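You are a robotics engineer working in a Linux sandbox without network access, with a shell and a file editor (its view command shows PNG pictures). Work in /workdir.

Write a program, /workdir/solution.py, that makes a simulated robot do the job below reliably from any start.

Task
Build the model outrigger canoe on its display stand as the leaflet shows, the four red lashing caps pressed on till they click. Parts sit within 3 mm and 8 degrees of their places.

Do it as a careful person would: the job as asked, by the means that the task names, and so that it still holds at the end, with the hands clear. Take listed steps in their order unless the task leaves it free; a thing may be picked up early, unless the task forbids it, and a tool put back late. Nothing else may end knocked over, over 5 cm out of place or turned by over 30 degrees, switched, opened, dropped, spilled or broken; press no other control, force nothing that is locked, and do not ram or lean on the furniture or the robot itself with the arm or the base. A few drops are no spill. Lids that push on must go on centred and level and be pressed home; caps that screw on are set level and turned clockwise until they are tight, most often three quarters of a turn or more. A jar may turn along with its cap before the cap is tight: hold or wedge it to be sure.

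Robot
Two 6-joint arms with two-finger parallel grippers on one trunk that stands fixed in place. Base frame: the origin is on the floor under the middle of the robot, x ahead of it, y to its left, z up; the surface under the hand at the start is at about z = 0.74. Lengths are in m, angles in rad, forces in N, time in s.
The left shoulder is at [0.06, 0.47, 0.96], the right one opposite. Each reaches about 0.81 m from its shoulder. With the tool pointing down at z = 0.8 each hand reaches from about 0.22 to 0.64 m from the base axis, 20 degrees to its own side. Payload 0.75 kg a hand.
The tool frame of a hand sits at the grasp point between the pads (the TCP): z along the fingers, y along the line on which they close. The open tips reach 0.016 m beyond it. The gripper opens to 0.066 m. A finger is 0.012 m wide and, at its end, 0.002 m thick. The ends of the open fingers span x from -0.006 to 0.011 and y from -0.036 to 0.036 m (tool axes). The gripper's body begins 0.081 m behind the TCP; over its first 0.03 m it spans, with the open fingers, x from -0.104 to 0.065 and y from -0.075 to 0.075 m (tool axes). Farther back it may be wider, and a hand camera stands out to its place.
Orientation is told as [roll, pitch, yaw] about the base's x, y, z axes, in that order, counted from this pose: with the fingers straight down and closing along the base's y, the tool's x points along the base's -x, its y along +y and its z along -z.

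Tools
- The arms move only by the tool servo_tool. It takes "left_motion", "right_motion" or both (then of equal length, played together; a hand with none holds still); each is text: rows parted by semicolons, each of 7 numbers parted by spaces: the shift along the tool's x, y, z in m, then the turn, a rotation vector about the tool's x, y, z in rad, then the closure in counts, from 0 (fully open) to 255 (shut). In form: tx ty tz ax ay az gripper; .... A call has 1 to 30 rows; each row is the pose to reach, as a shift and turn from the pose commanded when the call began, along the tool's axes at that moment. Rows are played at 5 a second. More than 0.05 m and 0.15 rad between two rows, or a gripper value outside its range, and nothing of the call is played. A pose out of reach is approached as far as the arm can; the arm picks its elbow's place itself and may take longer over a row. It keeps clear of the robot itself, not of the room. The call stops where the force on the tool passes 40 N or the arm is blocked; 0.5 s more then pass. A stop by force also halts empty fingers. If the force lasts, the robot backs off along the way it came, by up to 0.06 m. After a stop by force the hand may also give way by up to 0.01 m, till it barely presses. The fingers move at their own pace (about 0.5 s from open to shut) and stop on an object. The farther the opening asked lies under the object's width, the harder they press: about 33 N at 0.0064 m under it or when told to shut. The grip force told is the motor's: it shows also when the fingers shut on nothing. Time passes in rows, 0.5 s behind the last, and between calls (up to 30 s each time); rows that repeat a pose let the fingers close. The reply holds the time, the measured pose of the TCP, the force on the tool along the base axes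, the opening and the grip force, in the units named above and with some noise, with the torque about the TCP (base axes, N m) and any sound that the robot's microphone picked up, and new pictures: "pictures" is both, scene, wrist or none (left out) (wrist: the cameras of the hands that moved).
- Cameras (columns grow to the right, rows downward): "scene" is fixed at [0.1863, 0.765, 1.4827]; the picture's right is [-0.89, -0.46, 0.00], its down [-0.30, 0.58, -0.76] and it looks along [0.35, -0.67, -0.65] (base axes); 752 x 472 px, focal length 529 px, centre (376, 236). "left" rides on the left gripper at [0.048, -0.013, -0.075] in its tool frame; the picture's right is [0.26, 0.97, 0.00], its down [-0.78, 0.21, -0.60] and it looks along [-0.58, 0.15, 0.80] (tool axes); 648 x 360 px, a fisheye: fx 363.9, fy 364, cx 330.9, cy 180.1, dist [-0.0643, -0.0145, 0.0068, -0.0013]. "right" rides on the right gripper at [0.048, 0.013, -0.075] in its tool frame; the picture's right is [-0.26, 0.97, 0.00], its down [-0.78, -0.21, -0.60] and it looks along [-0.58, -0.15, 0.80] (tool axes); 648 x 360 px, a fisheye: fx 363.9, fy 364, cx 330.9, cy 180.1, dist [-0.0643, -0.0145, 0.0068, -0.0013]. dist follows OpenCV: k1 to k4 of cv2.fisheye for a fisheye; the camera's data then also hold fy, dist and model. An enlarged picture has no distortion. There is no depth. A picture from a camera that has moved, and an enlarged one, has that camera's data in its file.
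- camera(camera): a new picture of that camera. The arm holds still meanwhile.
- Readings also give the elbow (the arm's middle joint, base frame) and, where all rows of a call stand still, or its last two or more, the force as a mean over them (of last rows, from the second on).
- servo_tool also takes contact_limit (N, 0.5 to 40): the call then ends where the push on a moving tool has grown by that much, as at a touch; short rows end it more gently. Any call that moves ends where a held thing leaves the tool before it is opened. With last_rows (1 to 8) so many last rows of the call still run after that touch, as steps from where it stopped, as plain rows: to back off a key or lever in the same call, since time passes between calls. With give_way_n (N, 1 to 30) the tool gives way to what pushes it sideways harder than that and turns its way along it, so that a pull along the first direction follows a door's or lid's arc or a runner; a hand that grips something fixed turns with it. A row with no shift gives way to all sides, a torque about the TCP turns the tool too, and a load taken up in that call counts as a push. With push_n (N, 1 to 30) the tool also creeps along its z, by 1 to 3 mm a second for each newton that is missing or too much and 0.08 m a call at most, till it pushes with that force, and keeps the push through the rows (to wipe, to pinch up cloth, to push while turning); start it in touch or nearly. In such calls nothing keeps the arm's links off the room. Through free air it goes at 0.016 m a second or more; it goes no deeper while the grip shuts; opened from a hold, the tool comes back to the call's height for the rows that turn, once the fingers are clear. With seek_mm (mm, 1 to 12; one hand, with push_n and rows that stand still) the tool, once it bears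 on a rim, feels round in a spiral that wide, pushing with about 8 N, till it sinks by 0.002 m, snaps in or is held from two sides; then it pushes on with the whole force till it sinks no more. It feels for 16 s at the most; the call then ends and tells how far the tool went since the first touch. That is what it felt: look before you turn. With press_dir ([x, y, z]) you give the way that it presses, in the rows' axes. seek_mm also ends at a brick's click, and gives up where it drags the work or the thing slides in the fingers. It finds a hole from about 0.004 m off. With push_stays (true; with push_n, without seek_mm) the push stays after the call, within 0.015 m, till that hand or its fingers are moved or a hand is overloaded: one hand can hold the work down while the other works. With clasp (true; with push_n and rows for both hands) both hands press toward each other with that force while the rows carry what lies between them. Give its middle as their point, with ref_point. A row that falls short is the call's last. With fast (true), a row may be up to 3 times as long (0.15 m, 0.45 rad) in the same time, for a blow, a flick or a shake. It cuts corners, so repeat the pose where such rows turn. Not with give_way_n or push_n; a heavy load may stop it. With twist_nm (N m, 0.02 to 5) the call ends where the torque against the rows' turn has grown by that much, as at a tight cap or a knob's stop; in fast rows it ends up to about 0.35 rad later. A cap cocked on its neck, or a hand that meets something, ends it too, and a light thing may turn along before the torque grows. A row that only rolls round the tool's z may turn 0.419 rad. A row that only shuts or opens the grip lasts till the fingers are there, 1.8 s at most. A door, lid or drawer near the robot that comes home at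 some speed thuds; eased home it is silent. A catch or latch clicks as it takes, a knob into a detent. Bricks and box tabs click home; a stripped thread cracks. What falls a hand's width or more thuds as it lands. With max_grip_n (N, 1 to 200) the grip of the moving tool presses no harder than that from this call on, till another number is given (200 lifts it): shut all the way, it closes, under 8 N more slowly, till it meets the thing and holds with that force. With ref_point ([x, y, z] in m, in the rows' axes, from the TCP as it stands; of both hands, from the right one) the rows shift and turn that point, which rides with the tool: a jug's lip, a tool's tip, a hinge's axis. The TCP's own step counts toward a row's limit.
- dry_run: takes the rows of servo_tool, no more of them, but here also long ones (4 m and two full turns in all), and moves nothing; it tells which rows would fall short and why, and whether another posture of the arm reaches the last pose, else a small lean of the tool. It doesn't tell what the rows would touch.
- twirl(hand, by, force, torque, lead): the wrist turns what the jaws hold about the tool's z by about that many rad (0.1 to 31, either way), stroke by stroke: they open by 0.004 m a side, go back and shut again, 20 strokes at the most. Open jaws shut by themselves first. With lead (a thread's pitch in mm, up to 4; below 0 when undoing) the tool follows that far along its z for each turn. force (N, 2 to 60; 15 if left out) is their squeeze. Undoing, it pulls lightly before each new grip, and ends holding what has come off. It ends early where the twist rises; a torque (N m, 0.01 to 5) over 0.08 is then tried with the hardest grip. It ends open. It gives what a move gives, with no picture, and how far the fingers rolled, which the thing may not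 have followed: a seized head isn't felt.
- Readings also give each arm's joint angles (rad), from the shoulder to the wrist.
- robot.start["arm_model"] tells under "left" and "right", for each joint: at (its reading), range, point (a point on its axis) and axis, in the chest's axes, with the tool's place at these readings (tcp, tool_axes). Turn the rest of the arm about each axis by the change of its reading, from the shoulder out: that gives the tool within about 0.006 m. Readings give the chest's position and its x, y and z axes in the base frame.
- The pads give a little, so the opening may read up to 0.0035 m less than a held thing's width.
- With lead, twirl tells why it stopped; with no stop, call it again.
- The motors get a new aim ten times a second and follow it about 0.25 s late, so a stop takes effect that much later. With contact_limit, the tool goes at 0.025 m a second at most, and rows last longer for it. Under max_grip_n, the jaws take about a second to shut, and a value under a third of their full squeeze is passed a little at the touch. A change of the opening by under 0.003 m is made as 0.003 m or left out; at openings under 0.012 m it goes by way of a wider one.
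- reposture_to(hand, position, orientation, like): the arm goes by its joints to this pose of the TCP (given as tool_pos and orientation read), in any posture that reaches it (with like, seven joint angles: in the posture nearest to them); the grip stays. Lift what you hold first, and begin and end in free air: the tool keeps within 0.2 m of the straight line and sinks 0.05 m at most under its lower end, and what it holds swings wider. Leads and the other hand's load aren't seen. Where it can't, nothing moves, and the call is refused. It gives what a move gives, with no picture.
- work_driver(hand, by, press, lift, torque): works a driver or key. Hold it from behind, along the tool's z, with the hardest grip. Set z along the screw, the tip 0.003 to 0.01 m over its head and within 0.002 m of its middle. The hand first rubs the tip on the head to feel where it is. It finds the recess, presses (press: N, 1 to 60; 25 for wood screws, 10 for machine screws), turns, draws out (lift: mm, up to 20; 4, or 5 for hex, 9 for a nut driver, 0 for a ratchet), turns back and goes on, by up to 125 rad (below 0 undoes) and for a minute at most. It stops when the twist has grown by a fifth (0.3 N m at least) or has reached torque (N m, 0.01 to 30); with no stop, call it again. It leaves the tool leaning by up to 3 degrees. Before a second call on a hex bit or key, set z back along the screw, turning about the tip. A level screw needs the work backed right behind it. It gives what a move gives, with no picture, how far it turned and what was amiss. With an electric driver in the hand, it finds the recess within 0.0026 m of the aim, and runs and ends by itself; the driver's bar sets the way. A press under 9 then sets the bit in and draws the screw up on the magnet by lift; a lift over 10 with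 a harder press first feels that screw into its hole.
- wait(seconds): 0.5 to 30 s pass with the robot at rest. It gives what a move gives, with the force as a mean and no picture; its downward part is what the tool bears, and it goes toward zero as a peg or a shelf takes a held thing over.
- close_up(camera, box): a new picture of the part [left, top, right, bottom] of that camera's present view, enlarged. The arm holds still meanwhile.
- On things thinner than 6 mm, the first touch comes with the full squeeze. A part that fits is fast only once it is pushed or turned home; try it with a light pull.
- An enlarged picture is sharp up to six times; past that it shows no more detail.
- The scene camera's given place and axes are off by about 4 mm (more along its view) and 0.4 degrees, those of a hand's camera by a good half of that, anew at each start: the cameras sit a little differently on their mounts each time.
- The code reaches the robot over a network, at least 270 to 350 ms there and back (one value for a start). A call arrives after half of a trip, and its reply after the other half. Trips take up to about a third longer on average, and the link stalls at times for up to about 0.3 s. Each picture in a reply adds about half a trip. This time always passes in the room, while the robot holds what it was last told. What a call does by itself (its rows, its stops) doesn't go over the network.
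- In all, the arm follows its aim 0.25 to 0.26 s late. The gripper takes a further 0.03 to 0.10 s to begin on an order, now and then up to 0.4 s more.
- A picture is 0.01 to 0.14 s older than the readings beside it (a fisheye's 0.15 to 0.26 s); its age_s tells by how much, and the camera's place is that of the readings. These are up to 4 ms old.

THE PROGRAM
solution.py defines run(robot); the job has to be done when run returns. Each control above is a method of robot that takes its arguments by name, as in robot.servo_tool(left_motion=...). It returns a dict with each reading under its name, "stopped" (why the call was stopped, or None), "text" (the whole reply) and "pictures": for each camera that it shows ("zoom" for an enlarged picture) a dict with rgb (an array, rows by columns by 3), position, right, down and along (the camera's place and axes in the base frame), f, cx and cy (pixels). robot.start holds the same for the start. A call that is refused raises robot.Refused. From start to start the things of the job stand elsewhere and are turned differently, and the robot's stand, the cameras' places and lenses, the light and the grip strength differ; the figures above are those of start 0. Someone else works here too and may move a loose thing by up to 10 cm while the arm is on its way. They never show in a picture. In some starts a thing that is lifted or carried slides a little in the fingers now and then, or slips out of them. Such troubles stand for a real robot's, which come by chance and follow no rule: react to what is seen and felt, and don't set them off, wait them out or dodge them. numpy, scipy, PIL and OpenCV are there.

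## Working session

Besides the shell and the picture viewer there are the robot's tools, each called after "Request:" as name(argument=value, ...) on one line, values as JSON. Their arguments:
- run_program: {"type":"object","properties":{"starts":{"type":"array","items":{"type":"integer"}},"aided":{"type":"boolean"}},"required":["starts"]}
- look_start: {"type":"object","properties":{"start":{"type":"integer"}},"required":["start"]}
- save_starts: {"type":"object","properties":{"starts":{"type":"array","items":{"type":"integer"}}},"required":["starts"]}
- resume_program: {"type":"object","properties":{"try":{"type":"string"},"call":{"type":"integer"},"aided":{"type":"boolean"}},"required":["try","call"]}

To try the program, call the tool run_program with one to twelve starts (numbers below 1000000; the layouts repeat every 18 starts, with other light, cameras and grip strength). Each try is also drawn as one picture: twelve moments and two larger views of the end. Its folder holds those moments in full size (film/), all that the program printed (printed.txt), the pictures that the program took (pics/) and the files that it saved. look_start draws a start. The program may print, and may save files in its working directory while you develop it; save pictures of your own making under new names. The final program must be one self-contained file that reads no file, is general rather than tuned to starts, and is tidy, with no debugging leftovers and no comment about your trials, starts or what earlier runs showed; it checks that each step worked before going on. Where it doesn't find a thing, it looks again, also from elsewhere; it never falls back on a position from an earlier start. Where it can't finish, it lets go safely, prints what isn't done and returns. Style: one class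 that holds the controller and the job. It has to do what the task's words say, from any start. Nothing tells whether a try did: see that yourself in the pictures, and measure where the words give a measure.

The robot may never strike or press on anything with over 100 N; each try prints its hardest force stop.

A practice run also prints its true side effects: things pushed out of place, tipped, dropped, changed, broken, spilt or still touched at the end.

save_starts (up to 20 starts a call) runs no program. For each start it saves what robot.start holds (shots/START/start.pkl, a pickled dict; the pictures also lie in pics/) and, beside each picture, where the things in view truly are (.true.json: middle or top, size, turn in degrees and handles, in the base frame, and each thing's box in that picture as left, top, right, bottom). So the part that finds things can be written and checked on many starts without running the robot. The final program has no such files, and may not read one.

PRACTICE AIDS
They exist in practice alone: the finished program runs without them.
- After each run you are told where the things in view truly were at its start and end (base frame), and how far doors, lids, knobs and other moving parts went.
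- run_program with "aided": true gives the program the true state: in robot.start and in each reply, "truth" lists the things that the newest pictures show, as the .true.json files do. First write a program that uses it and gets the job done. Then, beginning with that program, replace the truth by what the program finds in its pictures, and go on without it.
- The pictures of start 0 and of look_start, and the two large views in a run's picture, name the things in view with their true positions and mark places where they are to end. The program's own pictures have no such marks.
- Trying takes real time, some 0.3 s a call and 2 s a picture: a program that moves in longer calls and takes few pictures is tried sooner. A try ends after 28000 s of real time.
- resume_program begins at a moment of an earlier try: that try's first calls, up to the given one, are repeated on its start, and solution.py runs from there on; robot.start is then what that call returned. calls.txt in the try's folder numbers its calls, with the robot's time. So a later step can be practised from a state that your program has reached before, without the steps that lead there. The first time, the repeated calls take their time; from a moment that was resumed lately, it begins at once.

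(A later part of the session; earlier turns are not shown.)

```bash
cd /workdir; cat src/sight.py src/kit.py
```

```text
from shapes import *

# ------------------------------------------------------------------ edges in pictures

DIRECTIONS = 12
CHANNELS = np.array([[0.35, 0.45, 0.2], [1.5, -1.5, 0], [0.55, 0.55, -1.1]], np.float32)


def camera_frame(picture):
    u, _, v = np.linalg.svd(np.array([picture["right"], picture["down"], picture["along"]]).T)
    return frame(u @ v, picture["position"])


def make_view(picture):
    """A pinhole picture as log brightness and two log colour ratios."""
    rgb = np.asarray(picture["rgb"])
    image = np.log(cv2.GaussianBlur(rgb.astype(np.float32), (0, 0), 0.8) + 14) @ CHANNELS.T
    image[..., 1:] = cv2.GaussianBlur(image[..., 1:], (0, 0), 0.8)
    return Record(rgb=rgb, image=image, f=picture["f"], centre=np.array([picture["cx"], picture["cy"]]) - 0.5,
                  size=np.array(rgb.shape[1::-1]), distances=None, tones=None)


def project(view, points):
    return points[..., :2] / np.maximum(points[..., 2:], 1e-3) * view.f + view.centre


def inside(view, points):
    pixels = project(view, points)
    return (points[..., 2] > 0.03) & (pixels > 4).all(-1) & (pixels < view.size - 5).all(-1)


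def hidden(form, T, points, grow):
    """Which camera-frame points the shape at T hides, with its faces moved out by grow."""
    back = inverse(T)
    eye, rays = back[:3, 3], points @ T[:3, :3]
    lengths = norm(rays, axis=1)
    rays = rays / lengths[:, None]
    centres, radii = form.centres - eye, form.radii + max(grow, 0)
    at = rays @ centres.T
    ray, lump = np.nonzero(((centres**2).sum(1) - at**2 < radii**2) & (at - radii < lengths[:, None]) & (at + radii > 0))
    hit = np.zeros(len(points), bool)
    if len(ray):
        planes = form.planes[lump]
        slope = np.einsum("npk,nk->np", planes[..., :3], rays[ray])
        cross = (grow - planes[..., :3] @ eye - planes[..., 3]) / np.where(slope == 0, 1e-12, slope)
        enter, leave = np.where(slope < 0, cross, 0).max(1), np.where(slope >= 0, cross, np.inf).min(1)
        hit[ray[enter < np.minimum(leave, lengths[ray] - 0.3 * MM)]] = True
    return hit


def unhidden(points, keep, covers):
    for form, T, grow in covers:
        if len(keep):
            keep = keep[~hidden(form, T, points[keep], grow)]
    return keep


def thinned(items, count):
    return items if len(items) <= count else items[np.linspace(0, len(items) - 1, count).astype(int)]


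def outline(view, form, T, covers=(), count=300):
    """Points on those edges of the shape at T (camera frame) that the view should show."""
    E = form.edges
    to_eye = unit(inverse(T)[:3, 3] - (E[:, 0] + E[:, 1]) / 2)
    one, two = (E[:, 2] * to_eye).sum(1), (E[:, 3] * to_eye).sum(1)
    rim = ((one > 0) != (two > 0)) & (E[:, 3].any(1) | (one > 0.2))
    edge = np.nonzero(rim | (one > 0.05) & (two > 0.05) & form.sharp)[0]
    a, b = apply(T, E[edge, 0]), apply(T, E[edge, 1])
    lengths = norm(np.cross(b - a, unit(a + b)), axis=1) * view.f / np.maximum((a + b)[:, 2] / 2, 0.04)
    run = np.r_[0, np.cumsum(lengths)]
    at = np.arange(2, run[-1], 4)
    k = np.searchsorted(run, at) - 1
    edge, share = edge[k], (at - run[k]) / lengths[k]
    local = E[edge, 0] + share[:, None] * (E[edge, 1] - E[edge, 0])
    points = apply(T, local)
    shown = inside(view, points)
    for cut in form.cuts:
        shown &= ~((local > cut[:, 0]) & (local < cut[:, 1])).all(1)
    keep = thinned(unhidden(points, thinned(np.nonzero(shown)[0], 2 * count), [(form, T, -0.2 * MM), *covers]), count)
    edge, points = edge[keep], points[keep]
    ways = unit(E[edge, 1] - E[edge, 0])
    pixels = project(view, points)
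    along = unit(project(view, points + 1e-4 * ways @ T[:3, :3].T) - pixels)
    return Record(edge=edge, share=share[keep], local=local[keep], ways=ways, points=points, pixels=pixels, normals=along[:, ::-1] * [-1, 1])


def emphasis(normals):
    """Weights for edge points that let each direction count alike, so that the ends of a long thing matter as much as its sides."""
    weights = (normals @ np.linalg.inv(normals.T @ normals + (4 + 0.03 * len(normals)) * np.eye(2)) * normals).sum(1)
    return weights / weights.sum()


def pixel_motion(view, points):
    """The motion in pixels of camera-frame points per twist of them in that frame."""
    x, y, z = points.T
    gain = view.f / z
    per_shift = np.stack([np.c_[gain, 0 * z, -gain * x / z], np.c_[0 * z, gain, -gain * y / z]], 1)
    return np.concatenate([per_shift, np.cross(points[:, None], per_shift)], 2)


def edge_distances(view):
    """For each direction, every pixel's distance to the nearest edge of that direction."""
    if view.distances is None:
        smooth = cv2.GaussianBlur(view.image, (0, 0), 0.9)
        gx, gy = (cv2.Sobel(smooth, cv2.CV_32F, *order, scale=1 / 8) for order in ((1, 0), (0, 1)))
        a, b, c = (gx * gx).sum(2), (gx * gy).sum(2), (gy * gy).sum(2)
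        turn, size = np.arctan2(2 * b, a - c) / 2, 8000 * np.sqrt((a + c + np.hypot(a - c, 2 * b)) / 2)
        low = max(100, 3.2 * np.median(size[::4, ::4]))
        edges = cv2.Canny(*[np.clip(size * f(turn), -32000, 32000).astype(np.int16) for f in (np.cos, np.sin)], low, 1.7 * low, L2gradient=True) > 0
        aligned = [np.abs((turn * DIRECTIONS / np.pi - i + DIRECTIONS / 2) % DIRECTIONS - DIRECTIONS / 2) < 1.1 for i in range(DIRECTIONS)]
        view.distances = np.stack([np.minimum(cv2.distanceTransform((~(edges & m)).astype(np.uint8), cv2.DIST_L2, 3), 250) for m in aligned])
    return view.distances


def closeness(view, pixels, normals, tolerance):
    """From 1 where a point lies on an edge of its direction down to 0 at the tolerance."""
    direction = np.round(np.arctan2(normals[..., 1], normals[..., 0]) * DIRECTIONS / np.pi).astype(int) % DIRECTIONS
    at = np.round(pixels).astype(int)
    held = np.clip(at, 0, view.size - 1)
    near = 1 - (edge_distances(view)[direction, held[..., 1], held[..., 0]] / tolerance) ** 2
    return np.where((at == held).all(-1), np.maximum(near, 0), 0.15)


def hunt(view, pixels, normals, motion, covariance, budget=8000):
    """Searches, from coarse to fine, for the change that lays pixels + motion @ change on edges."""
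    some = thinned(np.arange(len(pixels)), 160)
    pixels, normals, motion = pixels[some], normals[some], motion[some]
    variance, axes = np.linalg.eigh(covariance)
    basis = axes * np.sqrt(np.maximum(variance, 0))
    across = np.einsum("ni,nij->nj", normals, motion) @ basis
    variance, axes = np.linalg.eigh(across.T @ across / len(pixels))
    basis, reach = basis @ axes[:, :-9:-1], np.sqrt(np.maximum(variance[:-9:-1], 1e-9))
    if reach[0] < 1.2:
        return np.zeros(len(basis))
    moves, step = (motion @ basis).astype(np.float32), 2.0
    while np.prod(2 * np.floor(3 * reach / step + 0.3) + 1) > budget:
        step *= 1.1
    grid = np.meshgrid(*[np.arange(-n, n + 1) * step / r for r, n in zip(reach, np.floor(3 * reach / step + 0.3))])
    tries = np.stack(grid, -1).reshape(-1, len(reach))
    tries, random = tries[(tries**2).sum(1) < 14], np.random.default_rng(0)
    while True:
        moved = pixels + (moves @ tries.T.astype(np.float32)).transpose(2, 0, 1)
        score = closeness(view, moved, normals, 1.5 * step + 1).mean(1) - 0.005 * (tries**2).sum(1)
        if step < 1.6:
            return basis @ tries[score.argmax()]
        best, rest = [], tries[np.argsort(-score)[:400]]
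        while len(rest) and len(best) < 24:
            best.append(rest[0])
            rest = rest[norm((rest - rest[0]) * reach, axis=1) > 0.8 * step]
        scatter = random.normal(size=(len(best), 60, len(reach))) * np.minimum(0.45 * step / reach, 0.6)
        tries, step = np.concatenate([best, (np.array(best)[:, None] + scatter).reshape(-1, len(reach))]), step * 0.65


def crossings(view, pixels, normals, reach):
    """The offsets and strengths of the edges that cross each point's normal."""
    steps = np.arange(-reach - 2, reach + 3, dtype=np.float32)
    lines = [cv2.remap(view.image, ((pixels + a * normals[:, ::-1] * [1, -1])[:, None] + steps[:, None] * normals[:, None]).astype(np.float32),
                       None, cv2.INTER_LINEAR, borderMode=cv2.BORDER_REPLICATE) for a in (-3, -1.5, 0, 1.5, 3)]
    mean = sum(lines) / len(lines)
    slope, sideways = norm(mean[:, 2:] - mean[:, :-2], axis=2) / 2, norm(lines[3] - lines[1], axis=2)[:, 2:-2] / 3
    a, b, c = slope[:, :-2], slope[:, 1:-1], slope[:, 2:]
    peak = (b >= a) & (b > c)
    offsets = steps[2:-2] + np.where(peak, (a - c) / np.minimum(2 * (a - 2 * b + c), -1e-9), 0)
    return offsets, peak * np.clip((b - 0.008) / 0.05, 0, 1) * np.clip(1.6 - 2 * sideways / (b + 1e-6), 0, 1)


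def nearest_crossing(offsets, strengths, expected, width):
    """For each point the likeliest of its crossings, and how far to trust it."""
    odds = strengths * np.exp(-0.5 * ((offsets - expected[:, None]) / width) ** 2)
    best = np.arange(len(odds)), odds.argmax(1)
    return offsets[best], odds[best] / (odds.sum(1) + 0.15)


# ------------------------------------------------------------------ finding a shape anywhere in a picture

BEARINGS = np.array([rotation(Z * 2.4 * i) @ [math.sqrt(1 - z * z), 0, z] for i, z in enumerate(np.linspace(-0.995, 0.995, 200))])
EDGE, AHEAD, SKIN, AROUND = slice(0, 64), slice(64, 128), slice(128, 168), slice(168, 192)


def tone_maps(view):
    """For each tone, how likely each pixel has it."""
    if view.tones is None:
        odds = np.array([np.exp(-0.5 * (((view.image - np.float32(view.table + mean)) / np.float32(wide)) ** 2) @ np.ones(3, np.float32))
                         for mean, wide in TONES.values()])
        view.tones = odds / (odds + odds[0] + 0.01)
    return view.tones


def open_pixels(view, covers):
    """The pixels that none of the covers fills."""
    mask = np.ones(view.size[::-1], np.uint8)
    for form, T, _ in covers:
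        for lump in form.lumps:
            points = apply(T, lump)
            if points[:, 2].max() > 0.02:
                points[:, 2] = np.maximum(points[:, 2], 0.012)
                cv2.fillConvexPoly(mask, cv2.convexHull(project(view, points).astype(np.int32)), 0)
    return np.pad(cv2.erode(mask, np.ones((7, 7), np.uint8))[2:-2, 2:-2], 2) > 0


def template(form, bearing):
    """What shows of a shape from one bearing, as points with a tone: on its edges, just ahead on these, on its skin and around it."""
    if bearing not in form.templates:
        R = swing(BEARINGS[bearing], -Z)
        T = frame(R, Z * 0.35 - R @ form.centre)
        line = outline(Record(f=900, centre=np.full(2, 4000), size=np.full(2, 8000)), form, T)
        edge = np.searchsorted(np.cumsum(emphasis(line.normals)), np.linspace(0.004, 0.996, EDGE.stop))
        facing = np.nonzero((form.normals @ BEARINGS[bearing] > 0.3) & (form.tones > 0))[0]
        shown = unhidden(apply(T, form.skin), thinned(facing, 160), [(form, T, -0.2 * MM)])
        inward = unit(form.centres[norm(form.centres - form.skin[shown, None], axis=2).argmin(1)] - form.skin[shown])
        around = np.concatenate([line.points + side * 4 * MM * np.c_[line.normals, 0 * line.share] for side in (-1, 1)])
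        around = apply(inverse(T), around[~hidden(form, T, 2 * around, 2 * MM)])
        parts = ((line.local[edge], 0), (line.local[edge] + MM * line.ways[edge], 0),
                 (form.skin[shown] + 0.7 * MM * inward, form.tones[shown]), (around, form.tone))
        form.templates[bearing] = np.concatenate([
            np.resize(thinned(np.c_[points, tone + 0 * points[:, 0]], part.stop - part.start), (part.stop - part.start, 4))
            for (points, tone), part in zip(parts, (EDGE, AHEAD, SKIN, AROUND))], dtype=np.float32)
    return form.templates[bearing]


def likeness(views, form, poses, tolerance):
    """For each pose: how well the shape's edges and its tones match the views' free pixels, and the share that lies on those."""
    sums = 0
    for view in views:
        R, p = np.split((view.back @ poses)[:, :3].astype(np.float32), [3], 2)
        bearings, which = np.unique((((R * -p).sum(1) - form.centre) @ BEARINGS.T).argmax(1), return_inverse=True)
        model = np.array([template(form, bearing) for bearing in bearings])[which]
        pixels = project(view, model[..., :3] @ R.transpose(0, 2, 1) + p.transpose(0, 2, 1))
        x, y = np.moveaxis(np.clip(pixels + 0.5, 0, view.size - 1).astype(int), -1, 0)
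        shown, values = view.free[y, x], tone_maps(view)[model[..., 3].astype(int), y, x]
        values[:, EDGE] = closeness(view, pixels[:, EDGE], (pixels[:, AHEAD] - pixels[:, EDGE])[..., ::-1] * [-1, 1],
                                    2 + tolerance * view.f / np.median(norm(p, axis=1)))
        sums = sums + np.array([[(values * shown)[:, part].sum(1), shown[:, part].sum(1)] for part in (EDGE, SKIN, AROUND)])
    edges, skin, around = sums[:, 0] / (sums[:, 1] + 0.1)
    return np.c_[edges, skin - 0.6 * around, sums[0, 1] / EDGE.stop / len(views)]


def merit(likes):
    """One number from the three that likeness gives; what is hidden counts as a mediocre match."""
    return 0.4 + (likes[..., :2] @ [0.6, 0.4] - 0.4) * likes[..., 2]


def best_poses(views, form, poses, shift, turn, pivot, count=20, axes=np.eye(3)):
    """Keeps the poses that match best and improves them, in steps that start at shift (mm) and turn about the axes.

    Gives the distinct poses that are left, the best first, and their likeness.
    """
    random, shift, turn = np.random.default_rng(0), np.broadcast_to(shift, 3) * MM, np.broadcast_to(turn, 3)
    pixel = min(np.median(norm((view.back @ poses)[:, :3, 3], axis=1)) / view.f for view in views)
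    reach, scale = max(shift.max(), turn.max() * form.radius / 2), 1.0
    marks = form.centre + form.radius * np.r_[np.eye(3), np.zeros((1, 3))] * 0.5
    while True:
        likes = np.concatenate([likeness(views, form, part, scale * reach) for part in np.array_split(poses, len(poses) // 1500 + 1)])
        rest, best = np.argsort(-merit(likes))[:40 * count], []
        spots = marks @ poses[:, :3, :3].transpose(0, 2, 1) + poses[:, None, :3, 3]
        while len(rest) and len(best) < count:
            best.append(rest[0])
            rest = rest[norm(spots[rest] - spots[rest[0]], axis=2).mean(1) > max(1.5 * scale * reach, 0.25 * form.radius)]
        poses, scale = poses[best], scale * 0.62
        if scale * reach < 0.5 * pixel:
            return poses, likes[best]
        steps = random.normal(size=(len(poses), 40, 6)) * np.r_[shift, turn] * scale * np.linspace(0, 1.8, 40)[:, None]
        steps, poses = steps.reshape(-1, 6), np.repeat(poses, 40, 0)
        fixed = poses[:, :3, :3] @ pivot + poses[:, :3, 3]
        poses[:, :3, :3] = Rotation.from_rotvec(steps[:, 3:] @ axes.T).as_matrix() @ poses[:, :3, :3]
        poses[:, :3, 3] = fixed + steps[:, :3] @ axes.T - poses[:, :3, :3] @ pivot
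from body import *

# ------------------------------------------------------------------ the kit


def site(point, closing, up, width, most=120, turns=1):
    """The grasps at a point of a part: the pads close along closing, and the tool leans from -up about that line."""
    grasps = []
    for lean, flip, turn in itertools.product(np.radians(np.arange(-most, most + 1, 12)), (1, -1), range(turns)):
        spin = rotation(up * np.pi * turn / turns)
        y, z = spin @ unit(np.array(closing)) * flip, spin @ rotation(unit(np.array(closing)) * lean) @ -up
        R = np.c_[np.cross(y, z), y, z]
        grasps.append(Record(T=frame(R, np.array(point) * MM - R @ PAD), point=np.array(point) * MM, width=width * MM))
    return grasps


def edgewise(point, closing, width):
    """The grasps on the edges of a flat part, which are the only ones while it lies on a face."""
    return [grasp for side in (-1, 1) for grasp in site(point, closing, side * Y, width, 60)]


def rest(form, weight_at, down):
    """The pose on a table, with its weight over the origin, of a shape that lies on the face its weight bears on along down."""
    faces = ConvexHull(form.corners).equations
    heights = -faces[:, :3] @ weight_at - faces[:, 3]
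    face = np.argmax(faces[:, :3] @ down / heights)
    R = swing(faces[face, :3], -Z)
    return frame(R, Z * heights[face] - R @ weight_at)


def kind(form, turns, weight_at, downs, *sites):
    """A kind of part: its shape, the turns about z that leave it alike, its centre of mass, how it can lie and its grasps."""
    grasps = [grasp for grasps in sites for grasp in grasps
              if min(gripper_gap(hand, apply(inverse(grasp.T), form.skin), grasp.width + 6 * MM) for hand in HANDS) > 0]
    turns, weight_at = np.array([placed(yaw=2 * np.pi * i / turns) for i in range(turns)]), np.array(weight_at) * MM
    return Record(form=form, turns=turns, weight_at=weight_at, grasps=grasps, rests=[rest(form, weight_at, down) for down in downs],
                  gaps={}, tools=np.array([turns @ grasp.T for grasp in grasps]), widths=np.array([[grasp.width] for grasp in grasps]))


def sail_sites(top, heights):
    widths = np.interp([*heights, 37], [15, top], [10.8, 5.6])
    return [site((0, 0, z), Y, Z, width) for z, width in zip(heights, widths)] + [site((0, 0, 37), Y, Z, widths[-1], 120, 4)]


KINDS = {
    "stand": kind(stand_shape(), 1, (0, 0, 7), [-Z], *[site((s * x, y, 24), Y, Z, width, 48) for s in (-1, 1) for x, y, width in ((50, -61, 37), (60, 55, 56.4))]),
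    "float": kind(float_shape(), 2, (0, 0, 11), [-Z, Y], *[site((x, 0, 9), Y, Z, 20.6, 72) for x in (0, 24)]),
    "hull": kind(hull_shape(), 2, (0, 0, 20), [-Z, Y], *[site((x, 0, 25), Y, Z, 45.5, 60) for x in (0, 23)]),
    "seat": kind(seat_shape(), 2, (0, 0, 12), [-Z, X, Z], *[site((0, y, 14), X, Z, 14, 180) for y in (0, 20.5)], site((0, 0, 16.5), Y, Z, 51.8, 180)),
    "boom": kind(boom_shape(), 2, (0, 0, 4.5), [-Z, X, unit(Z + X * 0.9)], *[site((0, y, 6), X, Z, 14.2, 180) for y in (0, 28, 52)]),
    "cap": kind(cap_shape(), 24, (0, 0, 8), [-Z, Z, X], site((0, 0, 10), Y, Z, 15.6, 180)),
    "platform": kind(platform_shape(), 2, (0, 0, 4), [-Z, unit(Z + Y * 0.4)], *[site((x, 0, 6), Y, Z, 46, 72) for x in (0, 20, 60)]),
    "tiki": kind(tiki_shape(), 1, (0, 0, 24), [-Z, X, Y, -X, -Y], site((0, 0, 35), Y, Z, 21.6, 96, 8), site((0, 0, 9), Y, Z, 20.2, 120, 2)),
    "drum": kind(drum_shape(), 24, (0, 0, 16), [-Z, Z, X], site((0, 0, 19), Y, Z, 24.4, 180)),
    "prow": kind(prow_shape(), 1, (-20, 0, 9), [Y, -Y, -Z], *[site((x, 0, z), Y, Z, 11.6) for x, z in ((-6, 8), (-28, 12), (-52, 22))],
                 edgewise((-24, 0, 10.5), (0.27, 0, 0.96), 13.5), edgewise((-42, 0, 16), (0.45, 0, 0.89), 11.5)),
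    "stern": kind(stern_shape(), 1, (15, 0, 26), [Y, -Y], *[site((x, 0, z), Y, Z, 11.6) for x, z in ((8, 14), (20, 36), (26, 62))],
                  edgewise((21, 0, 38), (0.96, 0, -0.27), 17)),
    "paddle": kind(paddle_shape(), 2, (0, 0, 70), [Y], site((0, 0, 88), Y, Z, 4.2), site((0, 0, 50), Y, Z, 6.4, 120, 4)),
    "large_sail": kind(large_sail_shape(), 1, (25, 0, 125), [Y, -Y], *sail_sites(230, (75, 125, 195))),
    "small_sail": kind(small_sail_shape(), 1, (17, 0, 100), [Y, -Y], *sail_sites(170, (72, 102, 137))),
    "paddle_rack": kind(paddle_rack_shape(), 2, (0, 0, 2), [-Z]),
    "post_rack": kind(post_rack_shape(), 2, (0, 0, 2), [-Z]),
    "sail_rack": kind(sail_rack_shape(), 2, (0, 0, 2), [-Z]),
    "rail": kind(rail_shape(), 2, (0, 0, 2), [-Z]),
}


# The flat tops that a part may lie on: half their length, half their width and their height.
TOPS = {"stand": np.array([150, 87.5, 12]) * MM, "rail": np.array([4.7, 61.2, 4.4]) * MM,
        **{name: KINDS[name].form.corners.max(0) for name in KINDS if name.endswith("rack")}}
# The parts that come in racks: the rack, how far from its middle the slots are, how high the part's origin is and how it leans.
SLOTS = {"large_sail": ("sail_rack", 66, 4, 0.05), "small_sail": ("sail_rack", 66, 4, 0.05), "paddle": ("paddle_rack", 40.3, 4, 0),
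         "stern": ("post_rack", 75, 19.3, 0.035), "prow": ("post_rack", 75, 19.3, -0.06)}
# The order in which things are looked for: large ones first, so that they can't be taken for small ones.
KIT = ("stand", "hull", "float", "post_rack", "sail_rack", "paddle_rack", "large_sail", "small_sail", "stern", "paddle", "paddle", "platform",
       "boom", "boom", "rail", "prow", "drum", "tiki", "seat", "seat", "seat", "cap", "cap", "cap", "cap")


def leaflet():
    """The steps in the leaflet's order.

    Each has a part's place on the stand (mm), how deep the part goes in, and its joints: the step that holds it there
    and the point of the part that first engages.
    """
    steps = []

    def step(name, place, depth, *joints):
        steps.append(Record(kind=name, T=placed(*place), depth=depth * MM, thing=None, done=False,
                            hosts=[host for host, _ in joints], points=np.array([point for _, point in joints]) * MM))
        return steps[-1]

    keel, foot = 21.3, (0, 0, 0)
    deck = keel + 39.6
    stand = step("stand", (0, 0, 0), 0)
    outrigger = step("float", (0, -61.2, keel), 12, (stand, (-50, 0, 0)), (stand, (50, 0, 0)))
    hull = step("hull", (0, 55.6, keel), 12, (stand, (-60, 0, 0)), (stand, (60, 0, 0)))
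    for x in (46, 0, -46):
        step("seat", (x, 55.6, deck - 13.2), 13.2, (hull, foot))
    booms = [step("boom", (x, -2.8, deck), 19.4, (hull, (0, 58, 0)), (outrigger, (0, -58, 0))) for x in (85, -85)]
    for host, x in itertools.product((hull, outrigger), (85, -85)):
        step("cap", (x, host.T[1, 3] / MM, deck + 9.5), 9.9, (host, foot))
    platform = step("platform", (0, -2.8, deck + 9.8), 9.2, (booms[0], (85, 0, 0)), (booms[1], (-85, 0, 0)))
    step("tiki", (-36, -2.8, deck + 18.8), 10, (platform, foot))
    step("drum", (36, -2.8, deck + 18.8), 10, (platform, foot))
    step("prow", (-178, 55.6, deck), 15.2, (hull, (0, 0, -15.2)))
    step("stern", (178, 55.6, deck), 15.2, (hull, (0, 0, -15.2)))
    for x in (128.3, -128.3):
        step("paddle", (x, -5.3, 14), 16.3, (stand, foot))
    step("large_sail", (-128, 55.6, deck - 14), 14, (hull, foot))
    step("small_sail", (128, 55.6, deck - 14), 14, (hull, foot))
    return steps
```

```bash
cd /workdir; cat src/hands.py
```

```text
from core import *

REST = np.array([0.24, 0.42, 1.07])


class Hands(Core):
    def note(self, *words):
        pass

    # -------------------------------------------------------------- looking

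    def look(self, camera, things, points=None, margin=0.012):
        """Photographs the points, or else the things, and fits the things to the picture."""
        if points is None:
            points = np.concatenate([apply(self.pose(thing), thing.form.corners) for thing in things])
        return self.match(self.photograph(camera, points, margin), things)

    def viewpoint(self, hand, points, distances, busy=(), across=(), unlike=(), without=()):
        """A pose from which the hand's camera sees the points, apart from the busy points and not along the ways across."""
        arm, centre, now = self.arms[hand], np.mean(points, 0), self.joints(hand)
        ahead, options = apply(arm.camera.T, unit(np.array([0, -0.25, 1]))) - arm.camera.T[:3, 3], []
        for yaw, pitch, roll, distance in self.random.uniform([-2.4, -1.0, -0.6, distances[0]], [2.4, 0.9, 0.6, distances[1]], (500, 4)):
            R = rotation(Z * (yaw - 0.5 * SIDE[hand])) @ rotation(Y * pitch) @ rotation(X * roll) @ DOWN
            eye = centre - R @ ahead * distance
            options.append((frame(R, eye - R @ arm.camera.T[:3, 3]), eye))
        here = self.pose(arm.camera)
        if unit(apply(inverse(here), centre)) @ unit([0, -0.2, 1]) > 0.9 and distances[0] * 0.8 < norm(here[:3, 3] - centre) < distances[1] * 1.1:
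            options.append((self.tool(hand), here[:3, 3]))
        rated = []
        for T, eye in options:
            q, ray = self.solve(hand, T), unit(centre - eye)
            if leeway(q) > 0.1 and q[2] > STRETCHED + 0.05 and T[0, 3] > 0.16 and ray[2] < -0.25:
                cost = norm(centre - eye) / distances[1] + 0.1 * norm(q - now) + sum(2 * (ray @ way) ** 2 for way in across) + sum(3 * max(0, ray @ way + 0.2) ** 2 for way in unlike)
                rated.append((cost + max(0, 0.3 - leeway(q)), T, q, eye))
        bodies = [(form, W) for thing, form, W, _ in self.bodies(arm.camera)
                  if not any(thing is t for t in without) and not (thing == "finger" and norm(W[:3, 3] - self.tool(hand)[:3, 3]) < 0.04)]
        solid, best = self.obstacles(hand), (np.inf, None)
        for cost, T, q, eye in sorted(rated, key=lambda option: option[0]):
            if cost >= best[0]:
                break
            if self.clearance(hand, q, solid, self.opening(hand), self.load(hand)) > 0.025 and (
                    not len(busy) or self.clearance(hand, q, busy, WIDEST) > 0.028):
                shown = unhidden(points - eye, np.arange(len(points)), [(form, shifted(W, -eye), -1 * MM) for form, W in bodies])
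                best = min(best, (cost + 3 * (1 - len(shown) / len(points)), T), key=lambda option: option[0])
        return best[1]

    def travel(self, hand, T, opening=None, insist=True):
        """Goes to T around all that is in the way, setting the fingers to the opening meanwhile; the other hand may have to yield."""
        goal = self.solve(hand, T)
        if leeway(goal) < -0.04:
            raise Setback("out of the %s hand's reach" % hand)
        try:
            path = self.route(hand, goal, max(opening or 0, self.opening(hand)))
        except Setback:
            if not insist:
                raise
            self.retire(OTHER[hand], False)
            return self.travel(hand, T, opening, False)
        if opening is not None:
            self.arms[hand].closure = int(np.interp(opening, *CLOSURES))
        self.play(hand, path, 0.25)

    def peer(self, hand, points, distances, opening=WIDEST, **demands):
        """Takes the hand to a viewpoint, if there is one."""
        T = self.viewpoint(hand, points, distances, **demands)
        if T is not None:
            self.travel(hand, T, None if self.arms[hand].load else opening)
        return T is not None

    def retire(self, hand, insist=True):
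        """Takes the hand out of the way, turned so that what it holds has room."""
        load, points = self.load(hand), self.cloud()
        poses = [frame(rotation(Z * yaw) @ DOWN, REST * [1, SIDE[hand], 1]) for yaw in (0, np.pi / 2, -np.pi / 2)]
        T = max(poses, key=lambda T: min(0.025, self.clearance(hand, self.solve(hand, T), points, WIDEST, load))) if load else poses[0]
        if norm((self.tool(hand) - T)[:3, 3]) > 0.04:
            self.travel(hand, T, None if load else WIDEST, insist)

    # -------------------------------------------------------------- choosing grasps

    def goal(self, step):
        """Where a step's part belongs, given where the parts that hold it are."""
        frames = [self.pose(host.thing) @ inverse(host.T) @ step.T for host in step.hosts]
        points = np.array([apply(W, point) for W, point in zip(frames, step.points)])
        R = frames[0][:3, :3]
        if len(points) == 2:
            R = swing(R @ unit(step.points[1] - step.points[0]), unit(points[1] - points[0])) @ R
        return frame(R, points.mean(0) - R @ step.points.mean(0))

    def awkwardness(self, hand, T, width, lift=0.04):
        """A cost for the hand to stand at each T, go up by lift and back off, minding only its joints and the table."""
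        q = self.solve(hand, T)
        room = leeway(q)
        free = (room > 0.03) & (tip_height(T, spread_for(width)) > TABLE) & (headroom(T, BODY[hand].corners) > 7 * MM)
        near = T[free]
        free[free] = np.minimum(*[leeway(self.solve(hand, shifted(near, way))) for way in (Z * lift, near[..., :3, 2] * -0.045)]) > 0
        lean = np.arccos(np.clip(-T[..., 2, 2], -1, 1))
        return np.where(free, 3 * np.maximum(0, 0.3 - room) + 4 * np.maximum(0, STRETCHED + 0.1 - q[..., 2]) + 0.5 * lean**2, np.inf)

    def tightness(self, hand, T, width, points):
        """A cost for how near the points the hand comes at T and on its way in."""
        gap = self.clearance(hand, self.solve(hand, T), points, spread_for(width), furniture=False)
        if gap < 2.5 * MM or self.clearance(hand, self.solve(hand, T @ frame(p=Z * -0.045)), points, spread_for(width), furniture=False) < 4 * MM:
            return np.inf
        return max(0, 1 - gap / (8 * MM))

    def stances(self, name, W, hand, points, lift=0.04, askew=0):
        """For each grasp of a part at W, the least cost, and the turn of the part that has it."""
        spec = KINDS[name]
        points = points[norm(points - apply(W, spec.form.centre), axis=1) < spec.form.radius + 0.33]
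        tools, widths = skewed(W @ spec.tools, spec.widths, askew)
        tools = raised(tools, widths)
        rough = self.awkwardness(hand, tools, widths, lift) + np.where(widths > WIDEST - 6 * MM, np.inf, 0)
        costs, turns = np.full(len(tools), np.inf), np.zeros(len(tools), int)
        for i, width in enumerate(widths[:, 0]):
            for j in np.argsort(rough[i]):
                if rough[i, j] >= costs[i] - 0.1:
                    break
                costs[i], turns[i] = min((costs[i], turns[i]), (rough[i, j] + self.tightness(hand, tools[i, j], width, points), j))
        return costs, turns

    def free_hands(self, thing=None):
        return [hand for hand, arm in self.arms.items() if arm.load is None or arm.load is thing]

    def access(self, thing, without=()):
        """The cost of taking up a part, and how far askew the fingers have to come for it."""
        points = self.cloud([thing, *without])
        for askew in (0,) if thing.kind not in ("seat", "boom", "prow") or thing.parent else (0, 0.35, -0.35, 0.7, -0.7, 0.95, -0.95):
            cost = min(self.stances(thing.kind, self.pose(thing), hand, points, askew=askew)[0].min() for hand in self.free_hands(thing)) + 3 * abs(askew)
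            if np.isfinite(cost):
                return cost, askew
        return np.inf, 0

    @staticmethod
    def leverage(step):
        """For each grasp, a cost for being beside the part's weight and far from its joints."""
        spec = KINDS[step.kind]
        return np.array([norm((g.point - spec.weight_at)[:2]) / 0.06 + norm(g.point - step.points.mean(0)) / 0.15 for g in spec.grasps])

    def free_spots(self, thing, points, keep_out=np.zeros((0, 3))):
        """Poses in which the part could be put down on the table, with a cost for each."""
        spec, (near, far, right, left) = KINDS[thing.kind], self.table
        low = cKDTree(np.concatenate([points[::3], keep_out[::3]])[:, :2])
        upright = spec.rests[0][2, 2] > 0.999
        poses = np.array([placed(x, y, TABLE / MM, yaw) @ rest for rest in spec.rests[:2] + spec.rests[:1]
                          for x, y, yaw in self.random.uniform([near / MM, right / MM, 0], [far / MM, left / MM, 7], (700, 3))])
        outline = thinned(spec.form.skin, 40) @ poses[:, :2, :3].transpose(0, 2, 1) + poses[:, None, :2, 3]
        room = np.minimum(low.query(outline, distance_upper_bound=0.06)[0].min(1), 0.06)
        inside = ((outline > [near + 0.025, right]) & (outline < [far, left])).all((1, 2))
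        costs = (0.06 - room) / 0.04 + (poses[:, 2, 2] < 0.999) * 1.5 * upright
        return poses[inside & (room > 0.018)], costs[inside & (room > 0.018)]

    def pair_gap(self, spec, hand, mine, theirs):
        """The gap between the two grippers when they hold one part, the grasps given by their flat indices."""
        key = (mine, theirs)[::SIDE[hand]]
        if key not in spec.gaps:
            (A, a), (B, b) = [(spec.tools.reshape(-1, 4, 4)[i], spread_for(spec.widths[i // len(spec.turns), 0])) for i in key]
            spec.gaps[key] = -1 if A[:3, 2] @ B[:3, 2] > 0.55 or norm(apply(A, PAD) - apply(B, PAD)) < 0.018 else min(
                gripper_gap("left", apply(inverse(A) @ B, gripper_points("right", b, 5)), a),
                gripper_gap("right", apply(inverse(B) @ A, gripper_points("left", a, 5)), b))
        return spec.gaps[key]

    def plan(self, thing, finish, changes=2):
        """The cheapest way to end up holding a part, given the cost of finishing with each hand and grasp.

        Gives the cost and the first hold: hand, grasp, turn of the part, and the change of grasp that follows, if any.
        """
        spec, points, held = KINDS[thing.kind], self.cloud([thing]), getattr(thing.parent, "hand", None)
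        count, askew, hands = len(spec.grasps), 0 if held else self.access(thing)[1], self.free_hands(thing)
        if held:
            start = {held: (np.where(np.arange(count) == self.nearest_grasp(thing)[0], 0, np.inf), np.zeros(count, int))}
        else:
            start = {hand: self.stances(thing.kind, self.pose(thing), hand, points, askew=askew) for hand in hands}
        values = {hand: finish[hand] if hand in hands else np.full(count, np.inf) for hand in HANDS}
        nexts, stops = {hand: [None] * count for hand in hands}, None
        for depth in range(changes + 1):
            cost, hand, i = min((cost, hand, i) for hand in start for i, cost in enumerate(start[hand][0] + values[hand]))
            if cost < 3 * (depth + 1) or depth == changes or all(np.isinf(costs).all() for costs in values.values()):
                return cost, Record(hand=hand, grasp=spec.grasps[i], turn=spec.turns[start[hand][1][i]], change=nexts[hand][i], askew=askew)
            stops = stops or self.stops(thing, points)
            better = {hand: values[hand].copy() for hand in HANDS}
            for hand, change in itertools.product(hands, (self.relay, self.handover)):
                for i, cost, how in change(spec, hand, stops, values, points):
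                    if cost < better[hand][i]:
                        better[hand][i], nexts[hand][i] = cost, how
            values = better

    def stops(self, thing, points):
        """Poses on the table and in the air in which a part could change its grasp, with each hand's cost of each grasp there."""
        spec = KINDS[thing.kind]
        spots, costs = self.free_spots(thing, points)
        some = np.argsort(costs + 4 * np.abs(spots[:, 1, 3]) + self.random.uniform(0, 1.5, len(costs)))[:40 if len(spec.turns) > 2 else 160]
        air = np.array([frame(R, centre - R @ spec.weight_at) for R, centre in zip(
            Rotation.random(250, self.random).as_matrix(), self.random.uniform([0.27, -0.07, 0.93], [0.4, 0.07, 1.04], (250, 3)))])
        solid = cKDTree(points)
        air = air[[len(spec.turns) <= 2 and solid.query(apply(W, thinned(spec.form.skin, 40)))[0].min() > 0.05
                   and apply(W, spec.form.corners)[:, 2].min() > TABLE + 0.05 for W in air]]
        table = {hand: self.awkwardness(hand, raised(spots[some, None, None] @ spec.tools, spec.widths), spec.widths) for hand in HANDS}
        aloft = {hand: 0.3 * self.awkwardness(hand, air[:, None, None] @ spec.tools, spec.widths, 0) for hand in HANDS}
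        return Record(spots=spots[some], spot_costs=costs[some], table=table, air=air, aloft=aloft)

    def relay(self, spec, hand, stops, values, points):
        """For each of the hand's grasps, the best place to put the part down and take it anew."""
        def checked(hand, costs, spot):
            """The least of the costs (by grasp and turn) at a spot that has room for the hand."""
            for flat in np.argsort(costs, axis=None)[:6]:
                i, j = divmod(flat, costs.shape[1])
                if np.isfinite(costs[i, j]):
                    width = spec.grasps[i].width
                    cost = costs[i, j] + self.tightness(hand, raised(stops.spots[spot] @ spec.tools[i, j], width), width, points[::2])
                    if np.isfinite(cost):
                        return cost, j
            return np.inf, 0

        onward = stops.spot_costs + [min(checked(other, stops.table[other][spot] + values[other][:, None], spot)[0] for other in HANDS)
                                     for spot in range(len(stops.spots))]
        totals = stops.table[hand] + onward[:, None, None] + 2
        for i in range(len(spec.grasps)):
            for spot in np.argsort(totals[:, i].min(1))[:4]:
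                cost, j = checked(hand, np.where(np.arange(len(spec.grasps))[:, None] == i, totals[spot], np.inf), spot)
                if np.isfinite(cost):
                    yield i, cost, Record(T=stops.spots[spot] @ spec.turns[j], taker=None)
                    break

    def handover(self, spec, hand, stops, values, points):
        """For each of the hand's grasps, the best pose and grasp in which the other hand takes the part over."""
        other, turns = OTHER[hand], len(spec.turns)
        if not len(stops.air):
            return
        takes = (stops.aloft[other] + values[other][:, None]).reshape(len(stops.air), -1)
        takers = [j for j in np.argsort(takes.min(0))[:70] if np.isfinite(takes[:, j].min())]
        for i in range(len(spec.grasps) if takers else 0):
            totals, best = stops.aloft[hand][:, i, :1] + takes[:, takers] + 2, (np.inf, None)
            for k in np.argsort(totals.min(0)):
                stop = totals[:, k].argmin()
                if totals[stop, k] >= best[0]:
                    break
                gap = self.pair_gap(spec, hand, i * turns, takers[k])
                cost = totals[stop, k] + 2 * max(0, 1 - gap / (16 * MM))
                if gap > 7 * MM and cost < best[0]:
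                    best = cost, Record(T=stops.air[stop], taker=spec.grasps[takers[k] // turns], turn=spec.turns[takers[k] % turns])
            yield i, *best

    def nearest_grasp(self, thing):
        """The indices of the grasp and turn that come closest to how a part is held."""
        spec = KINDS[thing.kind]
        off = thing.T @ spec.tools
        misses = norm(off[..., :3, :3] @ PAD + off[..., :3, 3] - PAD, axis=-1) / 0.02 + norm(off[..., :3, :3] - np.eye(3), axis=(-2, -1))
        return np.unravel_index(misses.argmin(), misses.shape)

    # -------------------------------------------------------------- taking and letting go

    def rename(self, thing, turn):
        """Gives a symmetric part the frame that is turned by turn."""
        A = adjoint(inverse(turn))
        thing.T = thing.T @ turn
        self.covariance[thing.at] = A @ self.covariance[thing.at]
        self.covariance[:, thing.at] = self.covariance[:, thing.at] @ A.T

    def settle(self, hand, T, point, within, tries=4, speed=0.05):
        """Goes to T and corrects till the point (in the tool's frame) is within these mm along the base axes."""
        for _ in range(tries):
            miss = apply(self.tool(hand), point) - apply(T, point)
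            if norm(miss / (np.array(within) * MM)) < 1 and angle(self.tool(hand), T) < 0.012:
                return
            self.slide(hand, T, speed)

    def make_room(self, hand, poses, load=None):
        """Sends the other hand to its rest if it is in the way of these poses."""
        other = OTHER[hand]
        points = self.arm_cloud(other, self.joints(other), self.opening(other), self.load(other))
        if any(self.clearance(hand, self.solve(hand, T), points, WIDEST, load, furniture=False) < 0.028 for T in poses):
            self.retire(other)

    def pick(self, thing, hand, grasp, askew=0):
        arm, opening = self.arms[hand], spread_for(skewed(grasp.T, grasp.width, askew)[1])

        def stance(back):
            return raised(*skewed(self.pose(thing) @ grasp.T, grasp.width, askew)) @ frame(p=-Z * back)

        giver = getattr(thing.parent, "hand", None)
        if not giver:
            self.make_room(hand, [stance(0), stance(0.045), shifted(stance(0), Z * 0.05)], (thing.form, inverse(grasp.T)))
        wide = self.clearance(hand, self.solve(hand, stance(0.045)), self.obstacles(hand), WIDEST) > 8 * MM
        self.travel(hand, stance(0.045), WIDEST if wide else opening)
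        self.loosen(thing, [1.5, 1.5, 0.2], [0.003, 0.003, 0.02])
        self.sighted(arm.camera, thing)
        arm.closure, arm.grasp = int(np.interp(opening, *CLOSURES)), grasp
        self.slide(hand, stance(0.02))
        self.sighted(arm.camera, thing, apply(self.pose(thing), grasp.point))
        self.slide(hand, stance(0))
        self.settle(hand, stance(0), PAD, [1.6, 1.6, 1.6], 3)
        self.grip(hand, 0)
        self.note("grip", thing.kind, hand, round(self.opening(hand) / MM, 1), round(grasp.width / MM, 1))
        if not -5 * MM < self.opening(hand) - grasp.width < 2.5 * MM or self.opening(hand) < 0.8 * MM:
            self.open_and_leave(hand)
            self.lose(thing, "the fingers did not close on the %s" % thing.kind)
        self.attach(thing, arm)
        arm.load, arm.held_at = thing, self.opening(hand)
        if giver:
            self.open_and_leave(giver)
        point, closing = apply(thing.T, grasp.point), thing.T[:3, :3] @ grasp.T[:3, 1]
        R = swing(closing, Y)
        thing.T = frame(R, point * [1, 0, 1] - R @ point) @ thing.T
        self.loosen(thing, np.add([0.7, 0.7, 0.5], 4 * abs(askew)), [0.015, 0.025, 0.015], self.tool(hand) @ frame(p=PAD))

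    def forget(self, thing, fallen=False):
        thing.lingers = not hasattr(thing.parent, "hand")
        self.attach(thing, None)
        thing.found, thing.fallen, thing.seen_at = False, thing.fallen or fallen, self.middle(thing)

    def lose(self, thing, why, fallen=False):
        """Gives up a thing's pose, unless it is in a hand, and with it the step."""
        if not hasattr(thing.parent, "hand"):
            self.forget(thing, fallen)
        raise Setback(why)

    def sighted(self, camera, thing, point=None):
        """Makes sure of a thing's pose, or of its part around a point between the fingers."""
        things = [thing, *(self.fingers(camera.parent) if point is not None else [])]
        points = None if point is None else [point, *[apply(self.pose(finger), PAD) for finger in things[1:]]]
        scores = self.look(camera, things, points, 0.02 if point is None else min(0.045, 0.012 + thing.form.radius))
        self.note("  sighted", thing.kind, scores)
        if scores[0] < (FAIR if point is None else POOR) and not self.regain(thing, [camera]):
            self.lose(thing, "the %s is not where it was" % thing.kind)

    def regain(self, thing, cameras):
        """Finds a thing again that has shifted a little, in the fingers or where it stands."""
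        hand, W, memory = getattr(thing.parent, "hand", None), self.pose(thing), self.remember()
        about = self.tool(hand) @ frame(p=PAD) if hand else frame(p=self.middle(thing))
        shift, turn = np.array([[6, 0.5, 6], [0.02, 0.4, 0.02]] if hand else [[5, 5, 2], [0.04, 0.04, 0.15]])
        views = [self.expose(self.photograph(camera, apply(W, thing.form.corners), 0.03), self.things) for camera in cameras]
        steps = self.random.normal(size=(1500, 6)) * np.r_[shift * MM, turn]
        poses = np.array([about @ twist(step) for step in steps]) @ inverse(about) @ W
        T = best_poses(views, thing.form, poses, 0.3 * shift + 0.6, 0.15 * turn + 0.01, apply(inverse(W), about[:3, 3]), 8, about[:3, :3])[0][0]
        thing.T = inverse(self.pose(thing.parent)) @ T
        self.loosen(thing, 0.3 * shift + 0.5, 0.15 * turn + 0.01, about)
        scores = np.array([self.match(view, [thing])[0] for view in views])
        self.note("  REGAIN", thing.kind, scores, untwist(inverse(about) @ self.pose(thing) @ inverse(W) @ about) * 1e3)
        if not (scores > FAIR).any() or (scores < POOR).any():
            self.restore(memory)
            return False
        return True

    def open_and_leave(self, hand):
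        arm = self.arms[hand]
        arm.load = None
        self.grip(hand, spread_for(arm.grasp.width))
        self.slide(hand, self.tool(hand) @ frame(p=-Z * 0.045), 0.1)

    def release(self, hand, parent):
        thing = self.arms[hand].load
        self.attach(thing, parent)
        self.loosen(thing, [0.7, 0.7, 1.5], 0.02)
        self.open_and_leave(hand)

    def carry(self, hand, W):
        """Takes the held part to the pose W."""
        T = W @ inverse(self.arms[hand].load.T)
        self.make_room(hand, [T, shifted(T, Z * 0.04), shifted(T, Z * -0.03)], self.load(hand))
        self.travel(hand, T)

    def grounded(self, hand, T):
        """The tool's pose T, moved up or down till the held part or the fingertips just reach the table."""
        arm = self.arms[hand]
        lowest = (T @ arm.load.T)[..., 2, :] @ np.c_[arm.load.form.corners, np.ones(len(arm.load.form.corners))].T
        return shifted(T, (TABLE - np.minimum(lowest.min(-1), tip_height(T, spread_for(arm.grasp.width)) - 1.5 * MM))[..., None] * Z)

    def put_down(self, hand, W):
        thing = self.arms[hand].load
        self.carry(hand, shifted(W, Z * 0.025))
        self.loosen_grip(hand)
        self.sighted(self.arms[hand].camera, thing)
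        T = self.grounded(hand, np.array([W @ inverse(thing.T), self.tool(hand)]))
        fits = np.isfinite(self.awkwardness(hand, T, self.arms[hand].grasp.width)) & [angle(*T) < 0.25, True]
        if not fits.any():
            raise Setback("the %s has turned in the fingers" % thing.kind)
        for height in (0.006, -0.001):
            self.slide(hand, shifted(T[fits.argmax()], Z * height), 0.04, learn=height > 0)
        self.release(hand, None)
        self.lay(thing, 2, 0.05)
        thing.fallen = True
        self.sighted(self.arms[hand].camera, thing)

    def loosen_grip(self, hand):
        """Allows for the held part's having crept in the fingers, which keep it midway between them."""
        arm, pads = self.arms[hand], self.tool(hand) @ frame(p=PAD)
        thing, spec, (i, j) = arm.load, KINDS[arm.load.kind], self.nearest_grasp(arm.load)
        self.loosen(thing, [1, 0.3, 1], [0.01, 0.035, 0.01], pads)
        aside = apply(thing.T @ spec.turns[j], spec.grasps[i].point)[1]
        self.assume(thing, shifted(self.pose(thing), -aside * pads[:3, 1]), [999, 0.4, 999], 99, arm, pads)

    def set_aside(self, hand, keep_out=np.zeros((0, 3))):
        """Puts the held part down on a free spot of the table; if the hand can't lean as far as that takes, the part is left to tip over."""
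        thing, points, width = self.arms[hand].load, self.cloud(), self.arms[hand].grasp.width
        spots, costs = self.free_spots(thing, points, keep_out)
        costs, level = costs + 3 * norm(spots[:, :2, 3] - [0.4, 0.25 * SIDE[hand]], axis=1), spots @ inverse(thing.T)
        upright = unit(np.cross(level[:, :3, 2], -Z)) * np.arccos(np.clip(-level[:, 2, 2:3], -1, 1))
        for share in (0, 0.15, 0.3, 0.6, 1):
            tools = level.copy()
            tools[:, :3, :3] = Rotation.from_rotvec(share * upright).as_matrix() @ level[:, :3, :3]
            tools = self.grounded(hand, tools)
            totals = costs + self.awkwardness(hand, tools, width) + 150 * np.maximum(0, (tools - level)[:, 2, 3] - 5 * MM)
            for i in np.argsort(totals)[:60]:
                if np.isfinite(totals[i] + self.tightness(hand, tools[i], width, points)):
                    return self.put_down(hand, tools[i] @ thing.T)
        raise Setback("no place to put the %s down" % thing.kind)

    def ground(self, points, without=None):
        """The height of the table, the stand's board or a rack under these points."""
        height = TABLE + 0 * points[..., 0]
        for thing in self.things:
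            if thing.kind in TOPS and thing.found and thing is not without:
                over = (np.abs(apply(inverse(self.pose(thing)), points)[..., :2]) < TOPS[thing.kind][:2]).all(-1)
                height = np.where(over, TABLE + TOPS[thing.kind][2], height)
        return height

    def resting(self, thing):
        """The pose at rest on the ground that is nearest to a thing's own."""
        spec, W = KINDS[thing.kind], self.pose(thing)
        rest = max((rest @ turn for rest in spec.rests for turn in spec.turns), key=lambda rest: rest[2, :3] @ W[2, :3])
        yaw = heading(frame(swing(W[:3, :3] @ rest[2, :3], Z) @ W[:3, :3] @ rest[:3, :3].T))
        weight = apply(W, spec.weight_at)
        return frame(rotation(Z * yaw), [*weight[:2], self.ground(weight, thing)]) @ rest

    def lay(self, thing, shift, turn, about=None):
        """Takes it that a thing has come to rest on the table, near its present pose."""
        self.put(thing, None, self.resting(thing))
        self.loosen(thing, [shift, shift, 0.2], [0.002, 0.002, turn], about)

    def fetch(self, thing, finish, most=3):
        """Gets hold of a part, changing the grasp up to so many times; gives the hand."""
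        for changes in np.minimum((3, 2, 2, 1, 1, 0), most):
            if not hasattr(thing.parent, "hand"):
                self.uncover(thing)
            cost, hold = self.plan(thing, finish, changes)
            self.note("plan %.2f" % cost, hold.hand, hold.grasp.point * 1e3, hold.grasp.T[:3, 2], hold.change and ("handover" if hold.change.taker else "relay"))
            if np.isinf(cost) and hasattr(thing.parent, "hand") and most:
                self.set_aside(thing.parent.hand)
                continue
            if np.isinf(cost):
                break
            if hasattr(thing.parent, "hand"):
                self.rename(thing, KINDS[thing.kind].turns[self.nearest_grasp(thing)[1]])
            else:
                self.rename(thing, hold.turn)
                self.pick(thing, hold.hand, hold.grasp, hold.askew)
                self.slide(hold.hand, shifted(self.tool(hold.hand), Z * 0.035))
            if not hold.change:
                return hold.hand
            if hold.change.taker:
                self.carry(hold.hand, hold.change.T)
                self.rename(thing, hold.change.turn)
                self.loosen_grip(hold.hand)
                self.pick(thing, OTHER[hold.hand], hold.change.taker)
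                self.slide(hold.hand, self.tool(hold.hand) @ frame(p=-Z * 0.03), 0.1)
                self.retire(hold.hand)
            else:
                self.put_down(hold.hand, hold.change.T)
        raise Setback("no way to take the %s to its place" % thing.kind)

    def uncover(self, thing):
        """Puts aside the loose parts that keep the hands from a thing."""
        while np.isinf(self.access(thing)[0]):
            loose = sorted((other for other in self.loose() if other is not thing and not other.blocked),
                           key=lambda other: norm(self.middle(other) - self.middle(thing)) - other.form.radius)[:5]
            for count in (1, 2, 3):
                cost, group = min([(self.access(thing, group)[0] + sum(other.form.radius for other in group) / 0.06, group)
                                   for group in itertools.combinations(loose, count)], key=lambda option: option[0], default=(np.inf, ()))
                if np.isfinite(cost):
                    break
            else:
                raise Setback("no way to take the %s" % thing.kind)
            thing.blocked, middle = True, self.middle(thing)
            try:
                self.park(min(group, key=lambda other: self.access(other)[0]), middle + circle(0, 0, 0, 70) * MM)
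            finally:
                thing.blocked = False

    def loose(self):
        return [thing for thing in self.things if thing.found and thing.parent is None and KINDS[thing.kind].grasps and thing.kind != "stand"]

    def park(self, thing, keep_out):
        """Moves a part to a free spot of the table."""
        self.note("park", thing.kind)
        spec = KINDS[thing.kind]
        spots, costs = self.free_spots(thing, self.cloud([thing]), keep_out)
        tools = raised(spots[np.argsort(costs)[:80], None, None] @ spec.tools, spec.widths)
        finish = {hand: np.sort(self.awkwardness(hand, tools, spec.widths).min(2), 0)[:3].sum(0) / 3 for hand in HANDS}
        self.set_aside(self.fetch(thing, finish), keep_out)

    def finishing(self, step, thing):
        points = self.cloud([thing])
        return {hand: 1.5 * self.stances(step.kind, self.goal(step), hand, points, step.depth + 0.02)[0] + self.leverage(step) for hand in HANDS}
```

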